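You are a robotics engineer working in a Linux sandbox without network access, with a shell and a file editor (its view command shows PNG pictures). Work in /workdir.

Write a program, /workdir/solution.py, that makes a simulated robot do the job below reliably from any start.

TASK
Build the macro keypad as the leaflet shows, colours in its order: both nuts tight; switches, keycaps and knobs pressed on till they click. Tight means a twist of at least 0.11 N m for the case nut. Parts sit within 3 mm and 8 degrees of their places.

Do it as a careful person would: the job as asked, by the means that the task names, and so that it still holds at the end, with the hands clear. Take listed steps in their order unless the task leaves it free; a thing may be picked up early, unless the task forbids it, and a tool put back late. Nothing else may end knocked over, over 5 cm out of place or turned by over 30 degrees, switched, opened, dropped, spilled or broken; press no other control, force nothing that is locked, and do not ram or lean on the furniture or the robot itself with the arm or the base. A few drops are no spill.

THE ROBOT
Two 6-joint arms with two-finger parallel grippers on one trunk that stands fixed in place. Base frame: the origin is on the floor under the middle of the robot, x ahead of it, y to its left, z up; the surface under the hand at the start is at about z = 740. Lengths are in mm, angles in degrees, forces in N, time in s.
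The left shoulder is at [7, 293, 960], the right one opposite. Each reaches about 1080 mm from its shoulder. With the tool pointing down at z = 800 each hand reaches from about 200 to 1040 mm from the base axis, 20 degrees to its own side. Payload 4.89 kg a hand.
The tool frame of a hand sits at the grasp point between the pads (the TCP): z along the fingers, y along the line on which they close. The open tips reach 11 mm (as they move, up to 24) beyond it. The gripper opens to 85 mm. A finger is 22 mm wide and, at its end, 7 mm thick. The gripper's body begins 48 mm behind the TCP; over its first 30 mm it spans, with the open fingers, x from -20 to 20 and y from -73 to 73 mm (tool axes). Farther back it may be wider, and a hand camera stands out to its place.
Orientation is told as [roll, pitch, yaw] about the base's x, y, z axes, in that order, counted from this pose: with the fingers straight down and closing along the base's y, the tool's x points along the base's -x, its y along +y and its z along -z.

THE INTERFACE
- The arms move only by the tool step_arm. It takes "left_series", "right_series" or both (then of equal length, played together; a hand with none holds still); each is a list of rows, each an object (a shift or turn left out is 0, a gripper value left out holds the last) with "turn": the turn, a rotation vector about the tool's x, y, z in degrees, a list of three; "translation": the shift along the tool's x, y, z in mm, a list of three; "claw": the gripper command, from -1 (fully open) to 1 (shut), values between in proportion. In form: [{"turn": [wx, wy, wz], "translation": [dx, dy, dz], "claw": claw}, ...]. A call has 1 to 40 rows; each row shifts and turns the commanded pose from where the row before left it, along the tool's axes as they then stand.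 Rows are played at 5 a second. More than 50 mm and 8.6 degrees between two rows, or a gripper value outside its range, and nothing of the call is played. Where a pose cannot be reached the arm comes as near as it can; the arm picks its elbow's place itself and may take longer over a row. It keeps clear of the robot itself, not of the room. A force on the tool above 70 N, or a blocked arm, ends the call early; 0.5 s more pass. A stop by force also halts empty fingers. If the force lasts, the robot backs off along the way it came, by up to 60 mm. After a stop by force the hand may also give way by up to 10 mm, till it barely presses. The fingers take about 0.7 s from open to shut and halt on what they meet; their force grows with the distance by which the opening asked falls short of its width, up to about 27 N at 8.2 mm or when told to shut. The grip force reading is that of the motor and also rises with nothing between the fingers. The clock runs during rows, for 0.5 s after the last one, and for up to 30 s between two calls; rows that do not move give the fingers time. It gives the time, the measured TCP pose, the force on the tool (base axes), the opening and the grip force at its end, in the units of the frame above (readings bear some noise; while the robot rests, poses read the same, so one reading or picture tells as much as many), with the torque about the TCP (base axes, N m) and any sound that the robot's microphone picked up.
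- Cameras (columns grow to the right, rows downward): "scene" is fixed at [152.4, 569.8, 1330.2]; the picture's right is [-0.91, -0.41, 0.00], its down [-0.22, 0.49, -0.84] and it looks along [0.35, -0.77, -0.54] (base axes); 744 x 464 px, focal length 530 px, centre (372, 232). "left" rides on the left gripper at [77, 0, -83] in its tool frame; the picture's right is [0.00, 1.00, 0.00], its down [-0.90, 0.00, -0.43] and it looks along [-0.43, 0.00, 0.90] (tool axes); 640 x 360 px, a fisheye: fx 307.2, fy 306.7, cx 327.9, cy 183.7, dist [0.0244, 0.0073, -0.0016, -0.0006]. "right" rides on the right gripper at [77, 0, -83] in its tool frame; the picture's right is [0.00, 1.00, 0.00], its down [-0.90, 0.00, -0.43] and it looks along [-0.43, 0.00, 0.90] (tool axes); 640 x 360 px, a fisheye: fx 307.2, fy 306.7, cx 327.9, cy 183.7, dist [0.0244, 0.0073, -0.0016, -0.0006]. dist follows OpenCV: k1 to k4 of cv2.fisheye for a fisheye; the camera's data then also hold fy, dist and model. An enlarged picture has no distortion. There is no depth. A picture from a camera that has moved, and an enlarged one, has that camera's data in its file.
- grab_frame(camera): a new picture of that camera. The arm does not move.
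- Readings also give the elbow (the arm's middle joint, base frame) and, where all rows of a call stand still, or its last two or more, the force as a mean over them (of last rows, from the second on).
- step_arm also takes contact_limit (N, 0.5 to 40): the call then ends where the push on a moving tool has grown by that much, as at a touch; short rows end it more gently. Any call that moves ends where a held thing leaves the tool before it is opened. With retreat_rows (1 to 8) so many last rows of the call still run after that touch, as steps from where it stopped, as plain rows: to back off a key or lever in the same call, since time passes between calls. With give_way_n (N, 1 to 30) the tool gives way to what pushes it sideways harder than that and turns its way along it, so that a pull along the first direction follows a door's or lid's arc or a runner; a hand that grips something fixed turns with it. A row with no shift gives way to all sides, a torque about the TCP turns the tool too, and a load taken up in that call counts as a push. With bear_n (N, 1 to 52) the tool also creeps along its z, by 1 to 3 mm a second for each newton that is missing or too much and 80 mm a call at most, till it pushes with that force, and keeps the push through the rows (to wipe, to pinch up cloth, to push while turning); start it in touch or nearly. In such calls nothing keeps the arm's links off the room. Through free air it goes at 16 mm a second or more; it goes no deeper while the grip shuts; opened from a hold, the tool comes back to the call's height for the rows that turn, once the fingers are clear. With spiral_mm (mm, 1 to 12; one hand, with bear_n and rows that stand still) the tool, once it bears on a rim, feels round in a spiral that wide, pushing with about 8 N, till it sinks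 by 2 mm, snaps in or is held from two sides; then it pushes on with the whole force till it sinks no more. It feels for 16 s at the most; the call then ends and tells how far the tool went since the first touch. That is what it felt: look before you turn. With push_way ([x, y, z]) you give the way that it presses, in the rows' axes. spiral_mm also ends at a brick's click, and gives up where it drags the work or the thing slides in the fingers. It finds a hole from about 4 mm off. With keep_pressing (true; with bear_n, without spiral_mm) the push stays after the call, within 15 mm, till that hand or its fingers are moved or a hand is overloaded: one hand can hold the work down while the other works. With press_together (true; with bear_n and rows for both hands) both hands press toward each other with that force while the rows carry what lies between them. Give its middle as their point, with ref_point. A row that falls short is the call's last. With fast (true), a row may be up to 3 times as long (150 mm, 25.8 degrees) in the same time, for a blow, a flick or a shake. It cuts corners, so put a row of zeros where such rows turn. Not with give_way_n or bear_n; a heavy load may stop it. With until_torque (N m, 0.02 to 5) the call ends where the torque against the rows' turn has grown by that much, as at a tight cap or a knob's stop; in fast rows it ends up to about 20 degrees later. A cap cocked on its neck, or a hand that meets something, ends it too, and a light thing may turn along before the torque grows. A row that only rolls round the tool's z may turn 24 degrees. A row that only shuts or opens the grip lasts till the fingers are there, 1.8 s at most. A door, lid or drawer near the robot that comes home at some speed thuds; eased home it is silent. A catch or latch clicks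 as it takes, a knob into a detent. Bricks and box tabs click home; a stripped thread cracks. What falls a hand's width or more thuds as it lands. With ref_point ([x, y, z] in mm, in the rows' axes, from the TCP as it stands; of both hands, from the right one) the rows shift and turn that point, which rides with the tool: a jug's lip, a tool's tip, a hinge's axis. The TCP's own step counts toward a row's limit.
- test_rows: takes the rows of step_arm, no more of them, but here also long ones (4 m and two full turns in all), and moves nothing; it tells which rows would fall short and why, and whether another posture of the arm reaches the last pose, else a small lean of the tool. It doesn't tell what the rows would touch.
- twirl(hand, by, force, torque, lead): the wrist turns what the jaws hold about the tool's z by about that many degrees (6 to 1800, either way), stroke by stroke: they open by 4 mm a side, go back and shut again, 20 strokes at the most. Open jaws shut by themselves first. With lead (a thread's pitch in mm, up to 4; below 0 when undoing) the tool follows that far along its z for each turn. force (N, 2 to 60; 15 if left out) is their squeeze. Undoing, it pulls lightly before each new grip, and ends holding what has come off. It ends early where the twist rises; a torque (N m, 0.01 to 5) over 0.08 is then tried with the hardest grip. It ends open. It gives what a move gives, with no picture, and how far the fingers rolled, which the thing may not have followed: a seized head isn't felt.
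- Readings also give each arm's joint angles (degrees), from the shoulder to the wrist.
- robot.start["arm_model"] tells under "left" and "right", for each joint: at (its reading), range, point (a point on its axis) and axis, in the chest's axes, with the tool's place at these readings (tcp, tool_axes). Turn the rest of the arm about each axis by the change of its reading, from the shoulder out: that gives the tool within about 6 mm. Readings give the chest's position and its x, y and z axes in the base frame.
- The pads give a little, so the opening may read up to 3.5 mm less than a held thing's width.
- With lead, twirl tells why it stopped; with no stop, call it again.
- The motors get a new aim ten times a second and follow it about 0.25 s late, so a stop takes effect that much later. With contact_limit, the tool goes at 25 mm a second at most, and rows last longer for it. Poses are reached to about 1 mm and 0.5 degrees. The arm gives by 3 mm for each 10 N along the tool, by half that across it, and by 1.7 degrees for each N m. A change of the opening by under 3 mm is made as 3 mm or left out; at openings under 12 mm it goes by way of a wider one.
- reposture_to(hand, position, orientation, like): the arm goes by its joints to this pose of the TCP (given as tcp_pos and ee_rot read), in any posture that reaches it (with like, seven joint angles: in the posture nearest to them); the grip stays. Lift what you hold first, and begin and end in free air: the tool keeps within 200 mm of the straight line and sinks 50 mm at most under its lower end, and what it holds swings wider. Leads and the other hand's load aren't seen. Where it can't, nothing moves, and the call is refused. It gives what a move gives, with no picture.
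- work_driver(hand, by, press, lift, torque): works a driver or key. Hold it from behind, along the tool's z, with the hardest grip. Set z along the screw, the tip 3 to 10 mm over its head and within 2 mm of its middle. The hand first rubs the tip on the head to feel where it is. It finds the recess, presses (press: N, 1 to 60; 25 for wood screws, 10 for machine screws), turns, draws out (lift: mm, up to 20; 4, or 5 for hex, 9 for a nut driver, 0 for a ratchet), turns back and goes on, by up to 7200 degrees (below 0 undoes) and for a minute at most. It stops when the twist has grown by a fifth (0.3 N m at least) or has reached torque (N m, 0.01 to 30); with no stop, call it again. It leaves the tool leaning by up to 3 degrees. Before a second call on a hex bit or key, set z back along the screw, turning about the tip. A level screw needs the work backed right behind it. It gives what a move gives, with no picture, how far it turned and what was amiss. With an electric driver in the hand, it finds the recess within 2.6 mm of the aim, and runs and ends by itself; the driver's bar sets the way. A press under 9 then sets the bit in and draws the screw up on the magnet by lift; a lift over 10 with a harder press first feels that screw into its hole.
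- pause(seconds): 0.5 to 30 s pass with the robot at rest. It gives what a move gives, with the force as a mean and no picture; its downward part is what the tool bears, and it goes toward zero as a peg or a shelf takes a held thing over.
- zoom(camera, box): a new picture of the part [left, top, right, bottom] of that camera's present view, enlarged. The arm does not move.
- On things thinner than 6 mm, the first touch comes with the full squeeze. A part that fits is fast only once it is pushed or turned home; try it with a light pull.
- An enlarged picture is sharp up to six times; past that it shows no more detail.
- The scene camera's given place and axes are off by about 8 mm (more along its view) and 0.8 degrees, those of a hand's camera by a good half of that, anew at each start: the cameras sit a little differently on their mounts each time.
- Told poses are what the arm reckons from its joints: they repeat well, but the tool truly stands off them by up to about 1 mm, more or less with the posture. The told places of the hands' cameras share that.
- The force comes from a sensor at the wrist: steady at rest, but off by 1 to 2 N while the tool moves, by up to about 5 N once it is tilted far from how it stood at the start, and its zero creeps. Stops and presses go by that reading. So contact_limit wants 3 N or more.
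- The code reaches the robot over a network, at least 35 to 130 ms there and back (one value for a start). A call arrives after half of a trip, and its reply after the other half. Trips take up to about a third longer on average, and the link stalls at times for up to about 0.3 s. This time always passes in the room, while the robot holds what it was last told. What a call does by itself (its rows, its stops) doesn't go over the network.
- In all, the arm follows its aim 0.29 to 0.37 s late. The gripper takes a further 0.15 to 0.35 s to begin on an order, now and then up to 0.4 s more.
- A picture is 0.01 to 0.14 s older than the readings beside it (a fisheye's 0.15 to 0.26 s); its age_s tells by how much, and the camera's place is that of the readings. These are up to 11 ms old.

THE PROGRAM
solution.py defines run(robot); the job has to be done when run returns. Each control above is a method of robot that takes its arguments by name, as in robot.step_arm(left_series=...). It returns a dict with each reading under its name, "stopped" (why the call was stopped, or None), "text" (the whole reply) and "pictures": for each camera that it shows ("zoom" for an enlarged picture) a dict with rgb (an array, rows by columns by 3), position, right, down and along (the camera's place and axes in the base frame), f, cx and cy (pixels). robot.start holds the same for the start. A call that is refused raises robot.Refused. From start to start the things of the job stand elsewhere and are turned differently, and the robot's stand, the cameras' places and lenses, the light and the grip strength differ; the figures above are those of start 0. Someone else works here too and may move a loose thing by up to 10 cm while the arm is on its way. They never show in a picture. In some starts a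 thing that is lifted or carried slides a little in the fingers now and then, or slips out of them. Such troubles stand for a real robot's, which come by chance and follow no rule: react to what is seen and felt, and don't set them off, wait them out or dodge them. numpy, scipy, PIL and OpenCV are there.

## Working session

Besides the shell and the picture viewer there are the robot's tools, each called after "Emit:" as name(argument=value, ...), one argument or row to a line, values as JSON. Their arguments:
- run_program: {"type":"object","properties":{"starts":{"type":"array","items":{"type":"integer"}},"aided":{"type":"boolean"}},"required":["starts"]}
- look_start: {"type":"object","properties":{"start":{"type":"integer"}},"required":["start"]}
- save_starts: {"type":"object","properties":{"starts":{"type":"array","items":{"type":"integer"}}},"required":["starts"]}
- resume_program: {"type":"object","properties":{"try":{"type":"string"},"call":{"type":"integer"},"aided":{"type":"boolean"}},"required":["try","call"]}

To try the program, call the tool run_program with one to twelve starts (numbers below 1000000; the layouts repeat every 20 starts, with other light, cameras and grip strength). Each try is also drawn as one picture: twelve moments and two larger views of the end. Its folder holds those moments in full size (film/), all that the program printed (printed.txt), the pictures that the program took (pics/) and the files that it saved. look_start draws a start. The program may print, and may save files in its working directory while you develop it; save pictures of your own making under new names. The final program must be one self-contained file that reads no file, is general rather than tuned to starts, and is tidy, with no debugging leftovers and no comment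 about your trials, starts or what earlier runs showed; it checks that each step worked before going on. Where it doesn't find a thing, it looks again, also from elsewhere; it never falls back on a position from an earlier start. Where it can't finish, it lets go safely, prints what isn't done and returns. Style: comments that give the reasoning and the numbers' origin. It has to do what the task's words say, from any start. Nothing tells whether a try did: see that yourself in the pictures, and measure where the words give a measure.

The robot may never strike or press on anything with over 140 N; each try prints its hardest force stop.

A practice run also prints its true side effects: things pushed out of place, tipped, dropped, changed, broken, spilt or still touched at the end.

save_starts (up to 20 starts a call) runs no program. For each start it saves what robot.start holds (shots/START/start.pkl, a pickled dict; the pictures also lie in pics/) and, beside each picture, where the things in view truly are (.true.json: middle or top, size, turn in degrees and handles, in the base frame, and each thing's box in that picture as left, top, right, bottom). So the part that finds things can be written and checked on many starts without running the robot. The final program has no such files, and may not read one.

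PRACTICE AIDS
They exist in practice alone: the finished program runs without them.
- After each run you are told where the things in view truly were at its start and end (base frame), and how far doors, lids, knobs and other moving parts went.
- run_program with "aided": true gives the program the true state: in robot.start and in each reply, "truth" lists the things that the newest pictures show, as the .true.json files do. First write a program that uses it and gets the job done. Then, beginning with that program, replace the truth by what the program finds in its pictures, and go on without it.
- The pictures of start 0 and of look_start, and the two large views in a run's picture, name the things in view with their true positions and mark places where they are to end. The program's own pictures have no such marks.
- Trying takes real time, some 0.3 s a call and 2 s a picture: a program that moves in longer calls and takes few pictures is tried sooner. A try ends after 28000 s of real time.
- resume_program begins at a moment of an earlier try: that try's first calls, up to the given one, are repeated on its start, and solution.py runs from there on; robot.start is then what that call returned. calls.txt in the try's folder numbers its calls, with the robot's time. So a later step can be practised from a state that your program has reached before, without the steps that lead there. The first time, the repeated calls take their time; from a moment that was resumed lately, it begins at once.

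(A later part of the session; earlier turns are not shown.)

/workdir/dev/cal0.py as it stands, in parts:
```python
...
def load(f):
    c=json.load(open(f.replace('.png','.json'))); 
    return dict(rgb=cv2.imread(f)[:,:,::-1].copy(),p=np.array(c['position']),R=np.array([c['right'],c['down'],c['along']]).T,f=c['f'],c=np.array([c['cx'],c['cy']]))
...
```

```bash
cd /workdir && python3 - <<'EOF'
import pickle,numpy as np
from scipy.spatial.transform import Rotation as Rot
np.set_printoptions(precision=2,suppress=True,linewidth=200)
R0=np.diag([-1.,1.,-1.])
for s in range(0,20,2):
    st=pickle.load(open(f'shots/{s}/start.pkl','rb'))
    out=[]
    for h in('left','right'):
        c=st['pictures'][h]; R=Rot.from_euler('xyz',st[h+'_ee_rot'],degrees=True).as_matrix()@R0
        Rc=np.array([c['right'],c['down'],c['along']]).T
        out+=[R.T@(c['position']-st[h+'_tcp_pos']),Rot.from_matrix(R.T@Rc).as_euler('ZXY',degrees=True),c['f'],c['cx'],c['cy']]
    print(s,*out, st['arm_model']['left']['point'][0])
EOF
python3 - <<'EOF'
import sys; sys.path.insert(0,'/workdir/dev')
import cv2,numpy as np
a=[cv2.imread(f'/workdir/data/sv3/{k}.png') for k in (10,12,14)]
g=lambda im:(255*(im/255.)**.55).astype(np.uint8)
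cv2.imwrite('/tmp/m.png',np.hstack([cv2.resize(g(a[0][200:600,0:320]),None,fx=2,fy=2,interpolation=cv2.INTER_CUBIC),cv2.resize(g(a[1][170:570,100:330]),None,fx=2,fy=2,interpolation=cv2.INTER_CUBIC),cv2.resize(g(a[2][170:570,220:420]),None,fx=2,fy=2,interpolation=cv2.INTER_CUBIC)]))
EOF
```

```text
0 [ 76.6    0.35 -83.2 ] [ 89.96 -25.44   0.04] 307.2 327.9 183.7 [ 76.6  -0.2 -83.2] [ 89.96 -25.4   -0.01] 307.2 327.9 183.7 [60.0, 420.0, 0.0]
2 [ 77.1    0.73 -83.  ] [ 89.98 -25.47  -0.04] 307.2 327.9 183.7 [ 76.6    0.13 -83.1 ] [ 90.03 -25.44   0.  ] 307.2 327.9 183.7 [60.0, 420.0, 0.0]
4 [ 77.2   0.1 -83.3] [ 90.04 -25.44  -0.05] 307.2 327.9 183.7 [ 76.6   0.2 -83.2] [ 90.09 -25.49  -0.01] 307.2 327.9 183.7 [60.0, 420.0, 0.0]
6 [ 77.   -0.5 -83.4] [ 90.06 -25.51   0.08] 307.2 327.9 183.7 [ 77.    0.5 -83.2] [ 90.11 -25.5    0.13] 307.2 327.9 183.7 [60.0, 420.0, 0.0]
8 [ 76.4   0.3 -83.2] [ 89.95 -25.45  -0.01] 307.2 327.9 183.7 [ 76.8  -0.5 -83.1] [ 89.96 -25.48  -0.04] 307.2 327.9 183.7 [60.0, 420.0, 0.0]
10 [ 77.4    0.54 -83.  ] [ 90.05 -25.47   0.  ] 307.2 327.9 183.7 [ 76.5   0.  -83.3] [ 89.95 -25.42   0.01] 307.2 327.9 183.7 [60.0, 420.0, 0.0]
12 [ 76.5    0.35 -83.1 ] [ 89.92 -25.52  -0.03] 307.2 327.9 183.7 [ 76.96  -0.17 -83.33] [ 89.96 -25.58   0.  ] 307.2 327.9 183.7 [60.0, 420.0, 0.0]
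14 [ 76.7  -0.2 -82.9] [ 90.07 -25.65  -0.03] 307.2 327.9 183.7 [ 76.8  -0.5 -83.1] [ 90.11 -25.59   0.05] 307.2 327.9 183.7 [60.0, 420.0, 0.0]
16 [ 76.4   0.1 -82.9] [ 89.91 -25.59  -0.01] 307.2 327.9 183.7 [ 76.8   -0.52 -83.2 ] [ 89.97 -25.53  -0.05] 307.2 327.9 183.7 [60.0, 420.0, 0.0]
18 [ 77.1   0.2 -82.9] [ 89.93 -25.43  -0.05] 307.2 327.9 183.7 [ 76.35   0.14 -83.07] [ 89.98 -25.38  -0.09] 307.2 327.9 183.7 [60.0, 420.0, 0.0]
```

View /tmp/m.png

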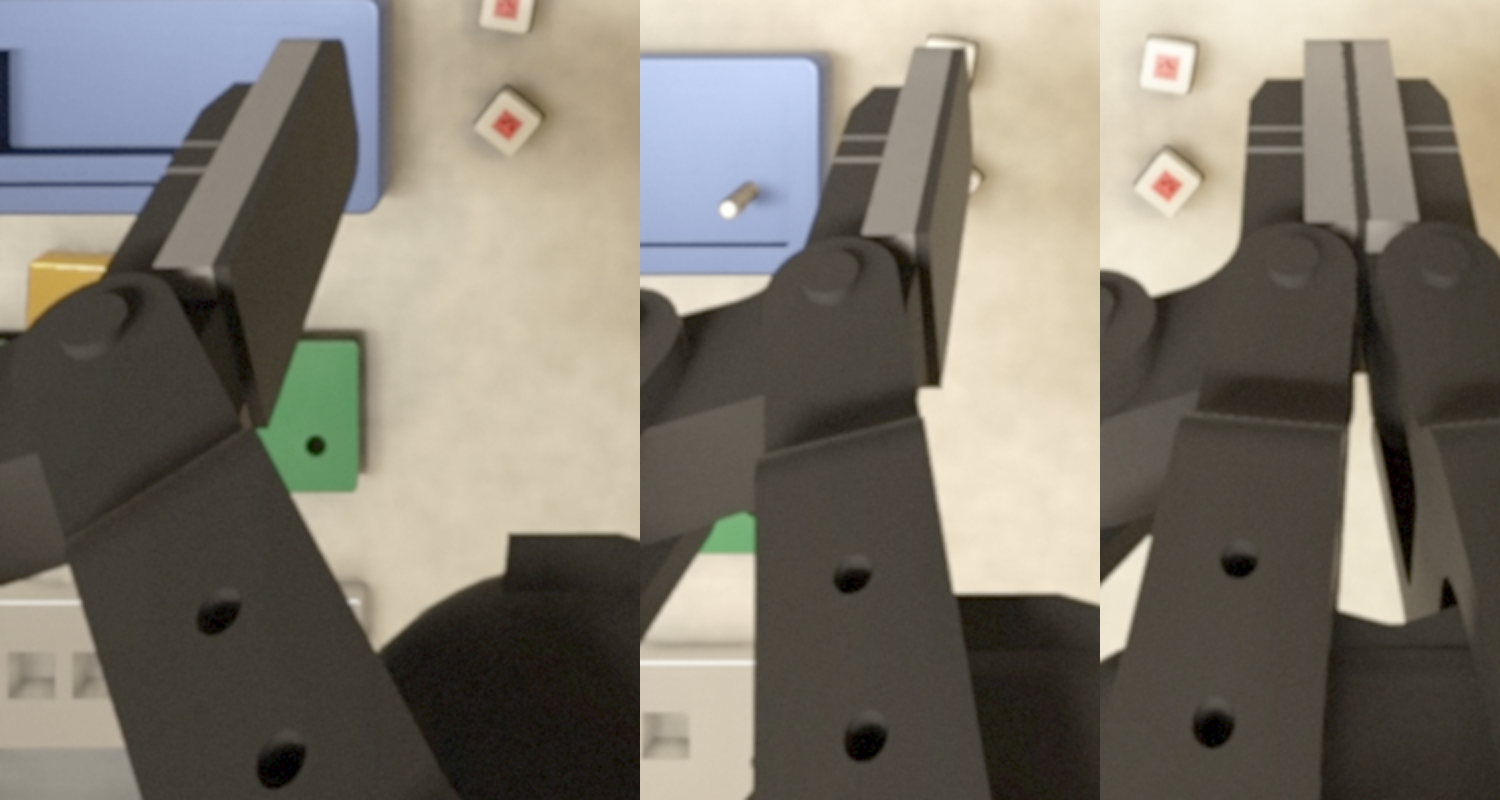

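```bash
cd /workdir; ls; ls dev runs
```

```text
data
dev
pics
runs
shots
solution.py
start0
dev:
base.py
base2.py
cal0.py
cal1.py
mont.py

runs:
002_start0
003_start0
004_start0
004_start3
007_start9
008_start17
009_start0
009_start1
009_start2
009_start3
009_start4
009_start5
009_start6
009_start7
009_start8
009_start9
010_start10
010_start11
010_start12
010_start13
010_start14
010_start15
010_start16
010_start18
010_start19
```

```bash
cd /workdir; cat dev/base2.py; echo ------; cat dev/cal0.py; echo ------; cat dev/mont.py; echo -----; cat solution.py | tail -80
```

```text
import numpy as np, cv2, pickle, time
from scipy.spatial.transform import Rotation as Rot
R0=np.diag([-1.,1.,-1.])
def rpy(r): return Rot.from_euler('xyz',r,degrees=True).as_matrix()@R0
class Arm:
    def __init__(s,robot,side):
        s.r=robot; s.side=side; s.read(robot.start); s.cp=s.p.copy(); s.cR=s.R.copy()
    def read(s,o):
        s.o=o; s.p=np.array(o[s.side+'_tcp_pos'],float); s.R=rpy(o[s.side+'_ee_rot']); s.w=o[s.side+'_width']; s.F=np.array(o[s.side+'_force'])
    def rows(s,p,R=None,claw=None,step=45,turn=8,n=1):
        p=np.array(p,float); R=s.cR if R is None else R
        rv=Rot.from_matrix(s.cR.T@R).as_rotvec(degrees=True)
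        n=int(max(n,np.ceil(np.linalg.norm(p-s.cp)/step),np.ceil(np.linalg.norm(rv)/turn)))
        out=[];Rc=s.cR
        for i in range(n):
            row={'translation':(Rc.T@(p-s.cp)/n).tolist(),'turn':(rv/n).tolist()}
            if claw is not None: row['claw']=claw
            out.append(row); Rc=Rc@Rot.from_rotvec(rv/n,degrees=True).as_matrix()
        s.cp=p; s.cR=R
        return out
    def play(s,rows,**kw):
        o=s.r.step_arm(**{s.side+'_series':rows},**kw); s.read(o)
        if o['stopped'] or kw: s.cp=s.p.copy(); s.cR=s.R.copy()
        return o
    def go(s,p,R=None,claw=None,step=45,turn=8,wait=1,**kw):
        return s.play(s.rows(p,R,claw,step,turn)+[{}]*wait,**kw)
    def err(s): return np.r_[s.p-s.cp,Rot.from_matrix(s.R@s.cR.T).as_rotvec(degrees=True)].round(2)
    def zoom_at(s,P,size):
        c=s.r.start['pictures'][s.side]; q=s.R.T@(np.array(P,float)-s.p)-[77,0,-83]
        v=np.array([[0,1,0],[-.903,0,-.4295],[-.4295,0,.903]])@q
        r=np.hypot(v[0],v[1])+1e-9; th=np.arctan2(r,v[2]); td=th*(1+.0244*th**2)
        uv=np.array([c['cx'],c['cy']])+c['f']*td*v[:2]/r; h=c['f']*size/np.linalg.norm(v)/2
        uv=np.clip(uv,[h,5],[640-h,355])
        box=np.clip([uv[0]-h,uv[1]-4,uv[0]+h,uv[1]+4],0,[640,360,640,360])
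        return s.r.zoom(camera=s.side,box=[float(b) for b in box])
def both(L,Rr,a,b,wait=1):
    n=max(len(a),len(b))+wait
    o=L.r.step_arm(left_series=a+[{}]*(n-len(a)),right_series=b+[{}]*(n-len(b))); L.read(o); Rr.read(o); return o
------
import numpy as np, cv2, json, sys, glob, time
from scipy.spatial.transform import Rotation as Rot
from scipy.optimize import least_squares
def load(f):
    c=json.load(open(f.replace('.png','.json'))); 
    return dict(rgb=cv2.imread(f)[:,:,::-1].copy(),p=np.array(c['position']),R=np.array([c['right'],c['down'],c['along']]).T,f=c['f'],c=np.array([c['cx'],c['cy']]))
def corr(v,x):
    U,_,Vt=np.linalg.svd(v['R']); R=U@Vt
    return dict(v,p=v['p']+R@x[:3],R=R@Rot.from_rotvec(x[3:6],degrees=True).as_matrix())
def proj(v,P):
    q=(P-v['p'])@v['R']; return v['c']-0.5+v['f']*q[...,:2]/q[...,2:]
def back(v,uv,z):
    d=np.concatenate([(np.asarray(uv,float)+0.5-v['c'])/v['f'],np.ones(np.shape(uv)[:-1]+(1,))],-1)@v['R'].T
    return v['p']+d*((z-v['p'][2])/d[...,2:])
def ortho(v,x0,y0,w,h,s,z):
    X,Y=np.meshgrid(x0+s*np.arange(w),y0-s*np.arange(h))
    uv=proj(v,np.stack([X,Y,np.full_like(X,z)],-1)).astype(np.float32)
    return cv2.remap(v['rgb'],uv[...,0],uv[...,1],cv2.INTER_LINEAR)
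def calibrate(V,C,z=748,half=200,s=0.5,verbose=True):
    x=np.zeros(6); n=int(2*half/s); x0,y0=C[0]-half,C[1]+half
    for it,sr in enumerate((24,5,3)):
        W=[corr(v,x) for v in V]; H=[];M=[]
        for v in W:
            o=ortho(v,x0,y0,n,n,s,z).astype(np.float32); g=np.log(o.mean(2)+4)
            H.append(cv2.GaussianBlur(g,(0,0),1.5)-cv2.GaussianBlur(g,(0,0),7))
            gs=cv2.GaussianBlur(g,(0,0),1.5); gr=np.hypot(cv2.Sobel(gs,5,1,0),cv2.Sobel(gs,5,0,1))/8
            M.append((gr<0.015)&(o.min(2)>40))
        r=24; obs=[]
        for i in range(len(V)):
          for j in range(i+1,len(V)):
            for a in range(r+sr,n-r-sr,36):
              for b in range(r+sr,n-r-sr,36):
                if M[i][a-r:a+r,b-r:b+r].mean()<.99 or M[j][a-r:a+r,b-r:b+r].mean()<.99: continue
                res=cv2.matchTemplate(H[j][a-r-sr:a+r+sr,b-r-sr:b+r+sr],H[i][a-r:a+r,b-r:b+r],cv2.TM_CCOEFF_NORMED)
                _,mx,_,(u,w)=cv2.minMaxLoc(res)
                if mx<.6 or not(0<u<2*sr and 0<w<2*sr): continue
                du=(res[w,u-1]-res[w,u+1])/(2*(res[w,u-1]-2*mx+res[w,u+1])); dw=(res[w-1,u]-res[w+1,u])/(2*(res[w-1,u]-2*mx+res[w+1,u]))
                P=np.array([x0+s*b,y0-s*a,z]);Q=P+s*np.array([u-sr+du,-(w-sr+dw),0])
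                obs.append((i,j,*proj(W[i],P),*proj(W[j],Q),mx))
        obs=np.array(obs); I=obs[:,0].astype(int);J=obs[:,1].astype(int)
        def res(q):
            W=[corr(v,q) for v in V]; A=np.zeros((len(obs),3));B=A.copy()
            for k,v in enumerate(W):
                A[I==k]=back(v,obs[I==k,2:4],q[6]);B[J==k]=back(v,obs[J==k,4:6],q[6])
            return (A-B)[:,:2].ravel()
        sol=least_squares(res,np.r_[x,z],loss='cauchy',f_scale=[1,.3,.2][it]); x=sol.x[:6]; z=sol.x[6]
        e=np.hypot(*sol.fun.reshape(-1,2).T)
        if verbose: print(len(obs),np.round(sol.x,2),np.median(e),np.median(obs[:,6]),np.sqrt(np.diag(np.linalg.inv(sol.jac.T@sol.jac))).round(2)*.2)
    if verbose:
      for k in range(len(V)): print(k,(sol.fun.reshape(-1,2)[I==k].sum(0)-sol.fun.reshape(-1,2)[J==k].sum(0))/max(1,((I==k)|(J==k)).sum()),((I==k)|(J==k)).sum())
    return x,z,H
if __name__=='__main__':
    V=[load(f'runs/003_start0/pics/{n:03d}_zoom.png') for n in (22,26,29,34,37,41,44,48)]
    t=time.time(); x,z,H=calibrate(V,(570,-60)); print(time.time()-t)
    cv2.imwrite('/tmp/h.png',np.clip(128+np.hstack([H[0],H[7]])*2000,0,255).astype(np.uint8))
    for sub in ([0,1,2,7],[0,1,2,4,7],[0,1,3,4],[0,2,5,6]):
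        print(sub,np.round(np.r_[calibrate([V[k] for k in sub],(570,-60),verbose=False)[:2]],2))
------
import sys
from PIL import Image, ImageDraw
out=sys.argv[1]; cols=int(sys.argv[2]); sc=float(sys.argv[3]); fs=sys.argv[4:]
ims=[]
for f in fs:
    rot=f.endswith('@'); f=f.rstrip('@')
    im=Image.open(f).convert('RGB')
    if rot: im=im.rotate(180)
    im=im.resize((int(im.width*sc),int(im.height*sc)),Image.LANCZOS)
    ImageDraw.Draw(im).text((2,2),f.split('/')[-1],fill=(255,255,0))
    ims.append(im)
w=max(i.width for i in ims);h=max(i.height for i in ims)
W=Image.new('RGB',(w*cols,h*((len(ims)+cols-1)//cols)))
for k,i in enumerate(ims): W.paste(i,(w*(k%cols),h*(k//cols)))
W.save(out)
-----
import numpy as np, cv2, pickle, time
from scipy.spatial.transform import Rotation as Rot
R0=np.diag([-1.,1.,-1.])
def rpy(r): return Rot.from_euler('xyz',r,degrees=True).as_matrix()@R0
class Arm:
    def __init__(s,robot,side):
        s.r=robot; s.side=side; s.read(robot.start); s.cp=s.p.copy(); s.cR=s.R.copy()
    def read(s,o):
        s.o=o; s.p=np.array(o[s.side+'_tcp_pos'],float); s.R=rpy(o[s.side+'_ee_rot']); s.w=o[s.side+'_width']; s.F=np.array(o[s.side+'_force'])
    def rows(s,p,R=None,claw=None,step=45,turn=8,n=1):
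        p=np.array(p,float); R=s.cR if R is None else R
        rv=Rot.from_matrix(s.cR.T@R).as_rotvec(degrees=True)
        n=int(max(n,np.ceil(np.linalg.norm(p-s.cp)/step),np.ceil(np.linalg.norm(rv)/turn)))
        out=[];Rc=s.cR
        for i in range(n):
            row={'translation':(Rc.T@(p-s.cp)/n).tolist(),'turn':(rv/n).tolist()}
            if claw is not None: row['claw']=claw
            out.append(row); Rc=Rc@Rot.from_rotvec(rv/n,degrees=True).as_matrix()
        s.cp=p; s.cR=R
        return out
    def play(s,rows,**kw):
        o=s.r.step_arm(**{s.side+'_series':rows},**kw); s.read(o)
        if o['stopped'] or kw: s.cp=s.p.copy(); s.cR=s.R.copy()
        return o
    def go(s,p,R=None,claw=None,step=45,turn=8,wait=1,**kw):
        return s.play(s.rows(p,R,claw,step,turn)+[{}]*wait,**kw)
    def err(s): return np.r_[s.p-s.cp,Rot.from_matrix(s.R@s.cR.T).as_rotvec(degrees=True)].round(2)
    def zoom_at(s,P,size):
        c=s.r.start['pictures'][s.side]; q=s.R.T@(np.array(P,float)-s.p)-[77,0,-83]
        v=np.array([[0,1,0],[-.903,0,-.4295],[-.4295,0,.903]])@q
        r=np.hypot(v[0],v[1])+1e-9; th=np.arctan2(r,v[2]); td=th*(1+.0244*th**2)
        uv=np.array([c['cx'],c['cy']])+c['f']*td*v[:2]/r; h=c['f']*size/np.linalg.norm(v)/2
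        uv=np.clip(uv,[h,5],[640-h,355])
        box=np.clip([uv[0]-h,uv[1]-4,uv[0]+h,uv[1]+4],0,[640,360,640,360])
        return s.r.zoom(camera=s.side,box=[float(b) for b in box])
def both(L,Rr,a,b,wait=1):
    n=max(len(a),len(b))+wait
    o=L.r.step_arm(left_series=a+[{}]*(n-len(a)),right_series=b+[{}]*(n-len(b))); L.read(o); Rr.read(o); return o
def ground(pic,mask,z):
    v,u=np.nonzero(mask); d=np.outer((u-pic['cx'])/pic['f'],pic['right'])+np.outer((v-pic['cy'])/pic['f'],pic['down'])+pic['along']
    return pic['position']+d*((z-pic['position'][2])/d[:,2:])
def run(robot):
    L=Arm(robot,'left'); Rr=Arm(robot,'right')
    both(L,Rr,L.rows([600,140,1050],rpy([0,0,0])),Rr.rows([600,-240,1050],rpy([0,0,0])))
    best=None
    for a in (L,Rr):
        p=robot.zoom(camera=a.side,box=[108,110,548,130])['pictures']['zoom']
        im=cv2.GaussianBlur(p['rgb'],(0,0),1.2).astype(float)
        m=((im[...,2]>1.15*im[...,1])&(im[...,2]>1.3*im[...,0])&(im[...,2]>25)).astype(np.uint8)
        n,lab,stt,_=cv2.connectedComponentsWithStats(cv2.morphologyEx(m,cv2.MORPH_CLOSE,np.ones((5,5))))
        if n>1:
            k=1+np.argmax(stt[1:,4]); G=ground(p,lab==k,765); ext=np.ptp(G[:,1])
            if best is None or ext>best[0]: best=(ext,(G.min(0)+G.max(0))/2)
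    C=best[1]
    for dx in (130,-90):
        both(L,Rr,L.rows([C[0]+dx+50,C[1]+180,1050],rpy([0,0,0])),Rr.rows([C[0]+dx+50,C[1]-200,1050],rpy([0,0,0])),2)
        for a in (L,Rr):
            for box in ([108,50,388,60],[268,50,548,60]): robot.zoom(camera=a.side,box=box)
    both(L,Rr,L.rows([C[0]-20,C[1]+200,930],rpy([0,25,0])),Rr.rows([C[0]-20,C[1]-220,930],rpy([0,25,0])),2)
    for c in (-1,0,1):
        if c>-1: both(L,Rr,[{'claw':c}],[{'claw':c}])
        for a in (L,Rr): robot.zoom(camera=a.side,box=[158,270,498,310])
        open('w.txt','a').write(f'{L.w} {Rr.w}\n')
```

```bash
cd /workdir; python3 dev/mont.py /tmp/m.png 2 0.9 data/sv3/10.png data/sv3/12.png data/sv3/14.png data/sv3/06.png; cat data/sv3/10.json; cat data/sv3/w.txt; ls runs/003_start0/pics | tr '\n' ' '
```

```text
{"position": [636.4, 161.2, 1036.1], "right": [-0.0037, 1.0, -0.0], "down": [0.9999, 0.0037, 0.0131], "along": [0.0131, 0.0, -0.9999], "f": 492.3, "cx": 319.6, "cy": 129.7, "age_s": 0.183}85.1 85.1
42.3 42.1
0.0 0.0
000_left.json 000_left.png 000_right.json 000_right.png 000_scene.json 000_scene.png 016_zoom.json 016_zoom.png 017_zoom.json 017_zoom.png 018_zoom.json 018_zoom.png 022_zoom.json 022_zoom.png 026_zoom.json 026_zoom.png 029_zoom.json 029_zoom.png 034_zoom.json 034_zoom.png 037_zoom.json 037_zoom.png 041_zoom.json 041_zoom.png 044_zoom.json 044_zoom.png 048_zoom.json 048_zoom.png 051_zoom.json 051_zoom.png 054_zoom.json 054_zoom.png 056_zoom.json 056_zoom.png 058_zoom.json 058_zoom.png 061_zoom.json 061_zoom.png 063_zoom.json 063_zoom.png 
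```

View /tmp/m.png

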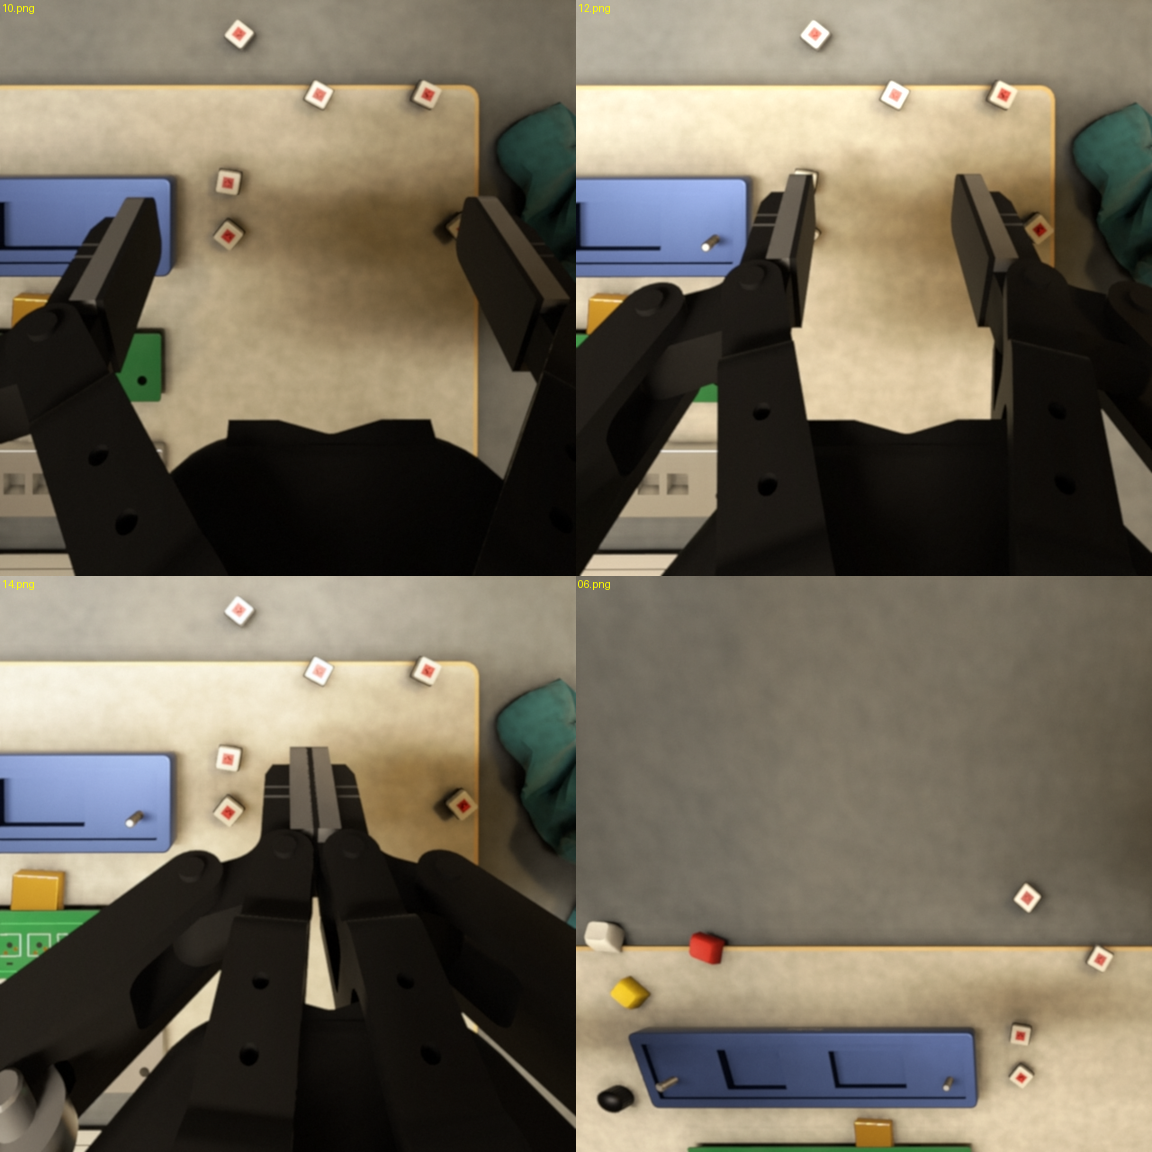

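```bash
cd /workdir; python3 - <<'E'
from PIL import Image
W=Image.new('RGB',(1280,1360))
for k,(s,n) in enumerate([(0,12),(1,13),(5,12),(7,13),(10,12),(12,13),(16,12),(18,13),(2,10),(4,11),(9,14),(13,15)][:8]):
    W.paste(Image.open(f'data/sv{s}/{n}.png').crop((0,170,640,510)),(640*(k%2),340*(k//2)))
W.save('/tmp/m.png')
E
```

```text
(no output)
```

View /tmp/m.png

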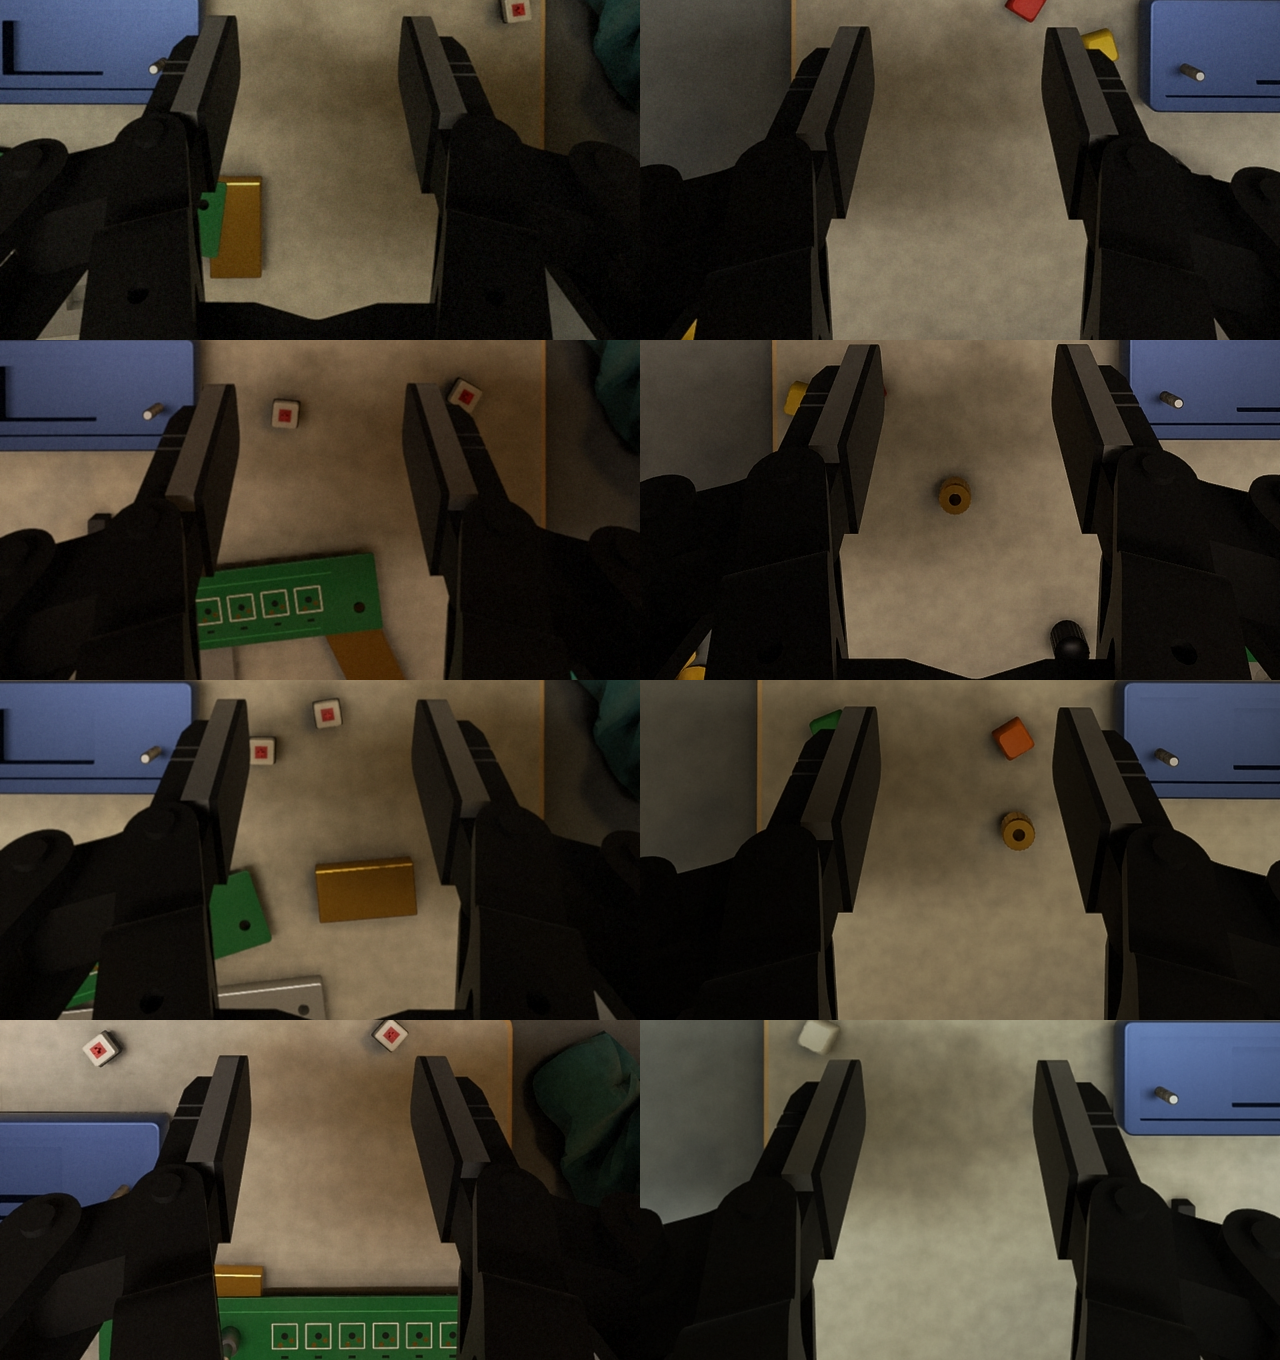

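```bash
cd /workdir; cat > dev/fcal.py <<'E'
import numpy as np, cv2, json, sys
from scipy.spatial.transform import Rotation as Rot
from scipy.optimize import least_squares
from scipy.ndimage import map_coordinates
CAM_P=np.array([76.8,0,-83.1]); a=np.radians(25.5)
CAM_R=np.array([[0,1,0],[-np.cos(a),0,-np.sin(a)],[-np.sin(a),0,np.cos(a)]]).T
def load(f):
    c=json.load(open(f.replace('.png','.json')))
    return dict(rgb=cv2.imread(f)[:,:,::-1].copy(),f=c['f'],c=np.array([c['cx'],c['cy']]))
def mount(x): return CAM_P+CAM_R@x[:3], CAM_R@Rot.from_rotvec(x[3:6],degrees=True).as_matrix()
def proj(v,x,P):
    p,R=mount(x); q=(P-p)@R; return v['c']-0.5+v['f']*q[...,:2]/q[...,2:]
def tip(w): return np.sqrt(57.49**2-(w/2-5.7)**2)-33
G0=dict(dy=0,dz=0,xf=-11,t=7.5,L=37.5,xp=-14,zp=-48.5,yp=17,dz2=0)
def segs(w,g):
    S=[];T=tip(w)+g['dz']
    for s in (1,-1):
        y=s*(w/2+g['dy'])
        # (a, b, outward)
        S.append(([11,y+s*1.5,T],[11,y+s*5.5,T],[0,0,1],4))
        S.append(([11,y+s*g['t'],T-1.5],[11,y+s*g['t'],T-5],[0,s,0],3))
        if w>30:
            S.append(([8,y,T+g['dz2']],[-7,y,T+g['dz2']],[0,-s,0],6))
            S.append(([g['xf'],y,T-5],[g['xf'],y,T-34],[0,-s,0],14))
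            S.append(([g['xf'],y+s*.8,T-g['L']],[g['xf'],y+s*2.2,T-g['L']],[0,0,-1],2))
    if w>30:
      for s in (1,-1):
        S.append(([g['xp'],s*8.5,g['zp']],[g['xp'],s*(14 if w>60 else 12),g['zp']],[0,0,1],6))
        if w>60: S.append(([g['xp']+.4,s*g['yp'],g['zp']],[g['xp']+2,s*g['yp'],g['zp']],[0,s,0],2))
    A=[];D=[];O=[];K=[]
    for k,(a,b,o,n) in enumerate(S):
        a=np.array(a,float);b=np.array(b,float)
        for t in np.linspace(0,1,n): A.append(a+(b-a)*t);D.append((b-a)/np.linalg.norm(b-a));O.append(o);K.append(k)
    return np.array(A),np.array(D),np.array(O,float),np.array(K)
def draw(v,x,w,g,sc=3):
    A,D,O,K=segs(w,g); im=(255*(v['rgb']/255.)**.6).astype(np.uint8); im=cv2.resize(im,None,fx=sc,fy=sc,interpolation=cv2.INTER_CUBIC)
    for u in proj(v,x,A): cv2.circle(im,tuple(np.round((u+.5)*sc-.5).astype(int)),2,(255,0,0),-1)
    return im
if __name__=='__main__':
    x=np.array([-6.58,-0.34,-7.95,0.15,0.16,-0.08])
    a=draw(load('data/sv3/10.png'),x,85.1,G0,2)[400:1020];b=draw(load('data/sv3/12.png'),x,42.3,G0,2)[360:1020]
    cv2.imwrite('/tmp/m.png',np.vstack([a,b])[:,:,::-1])
E
python3 dev/fcal.py
```

```text
(no output)
```

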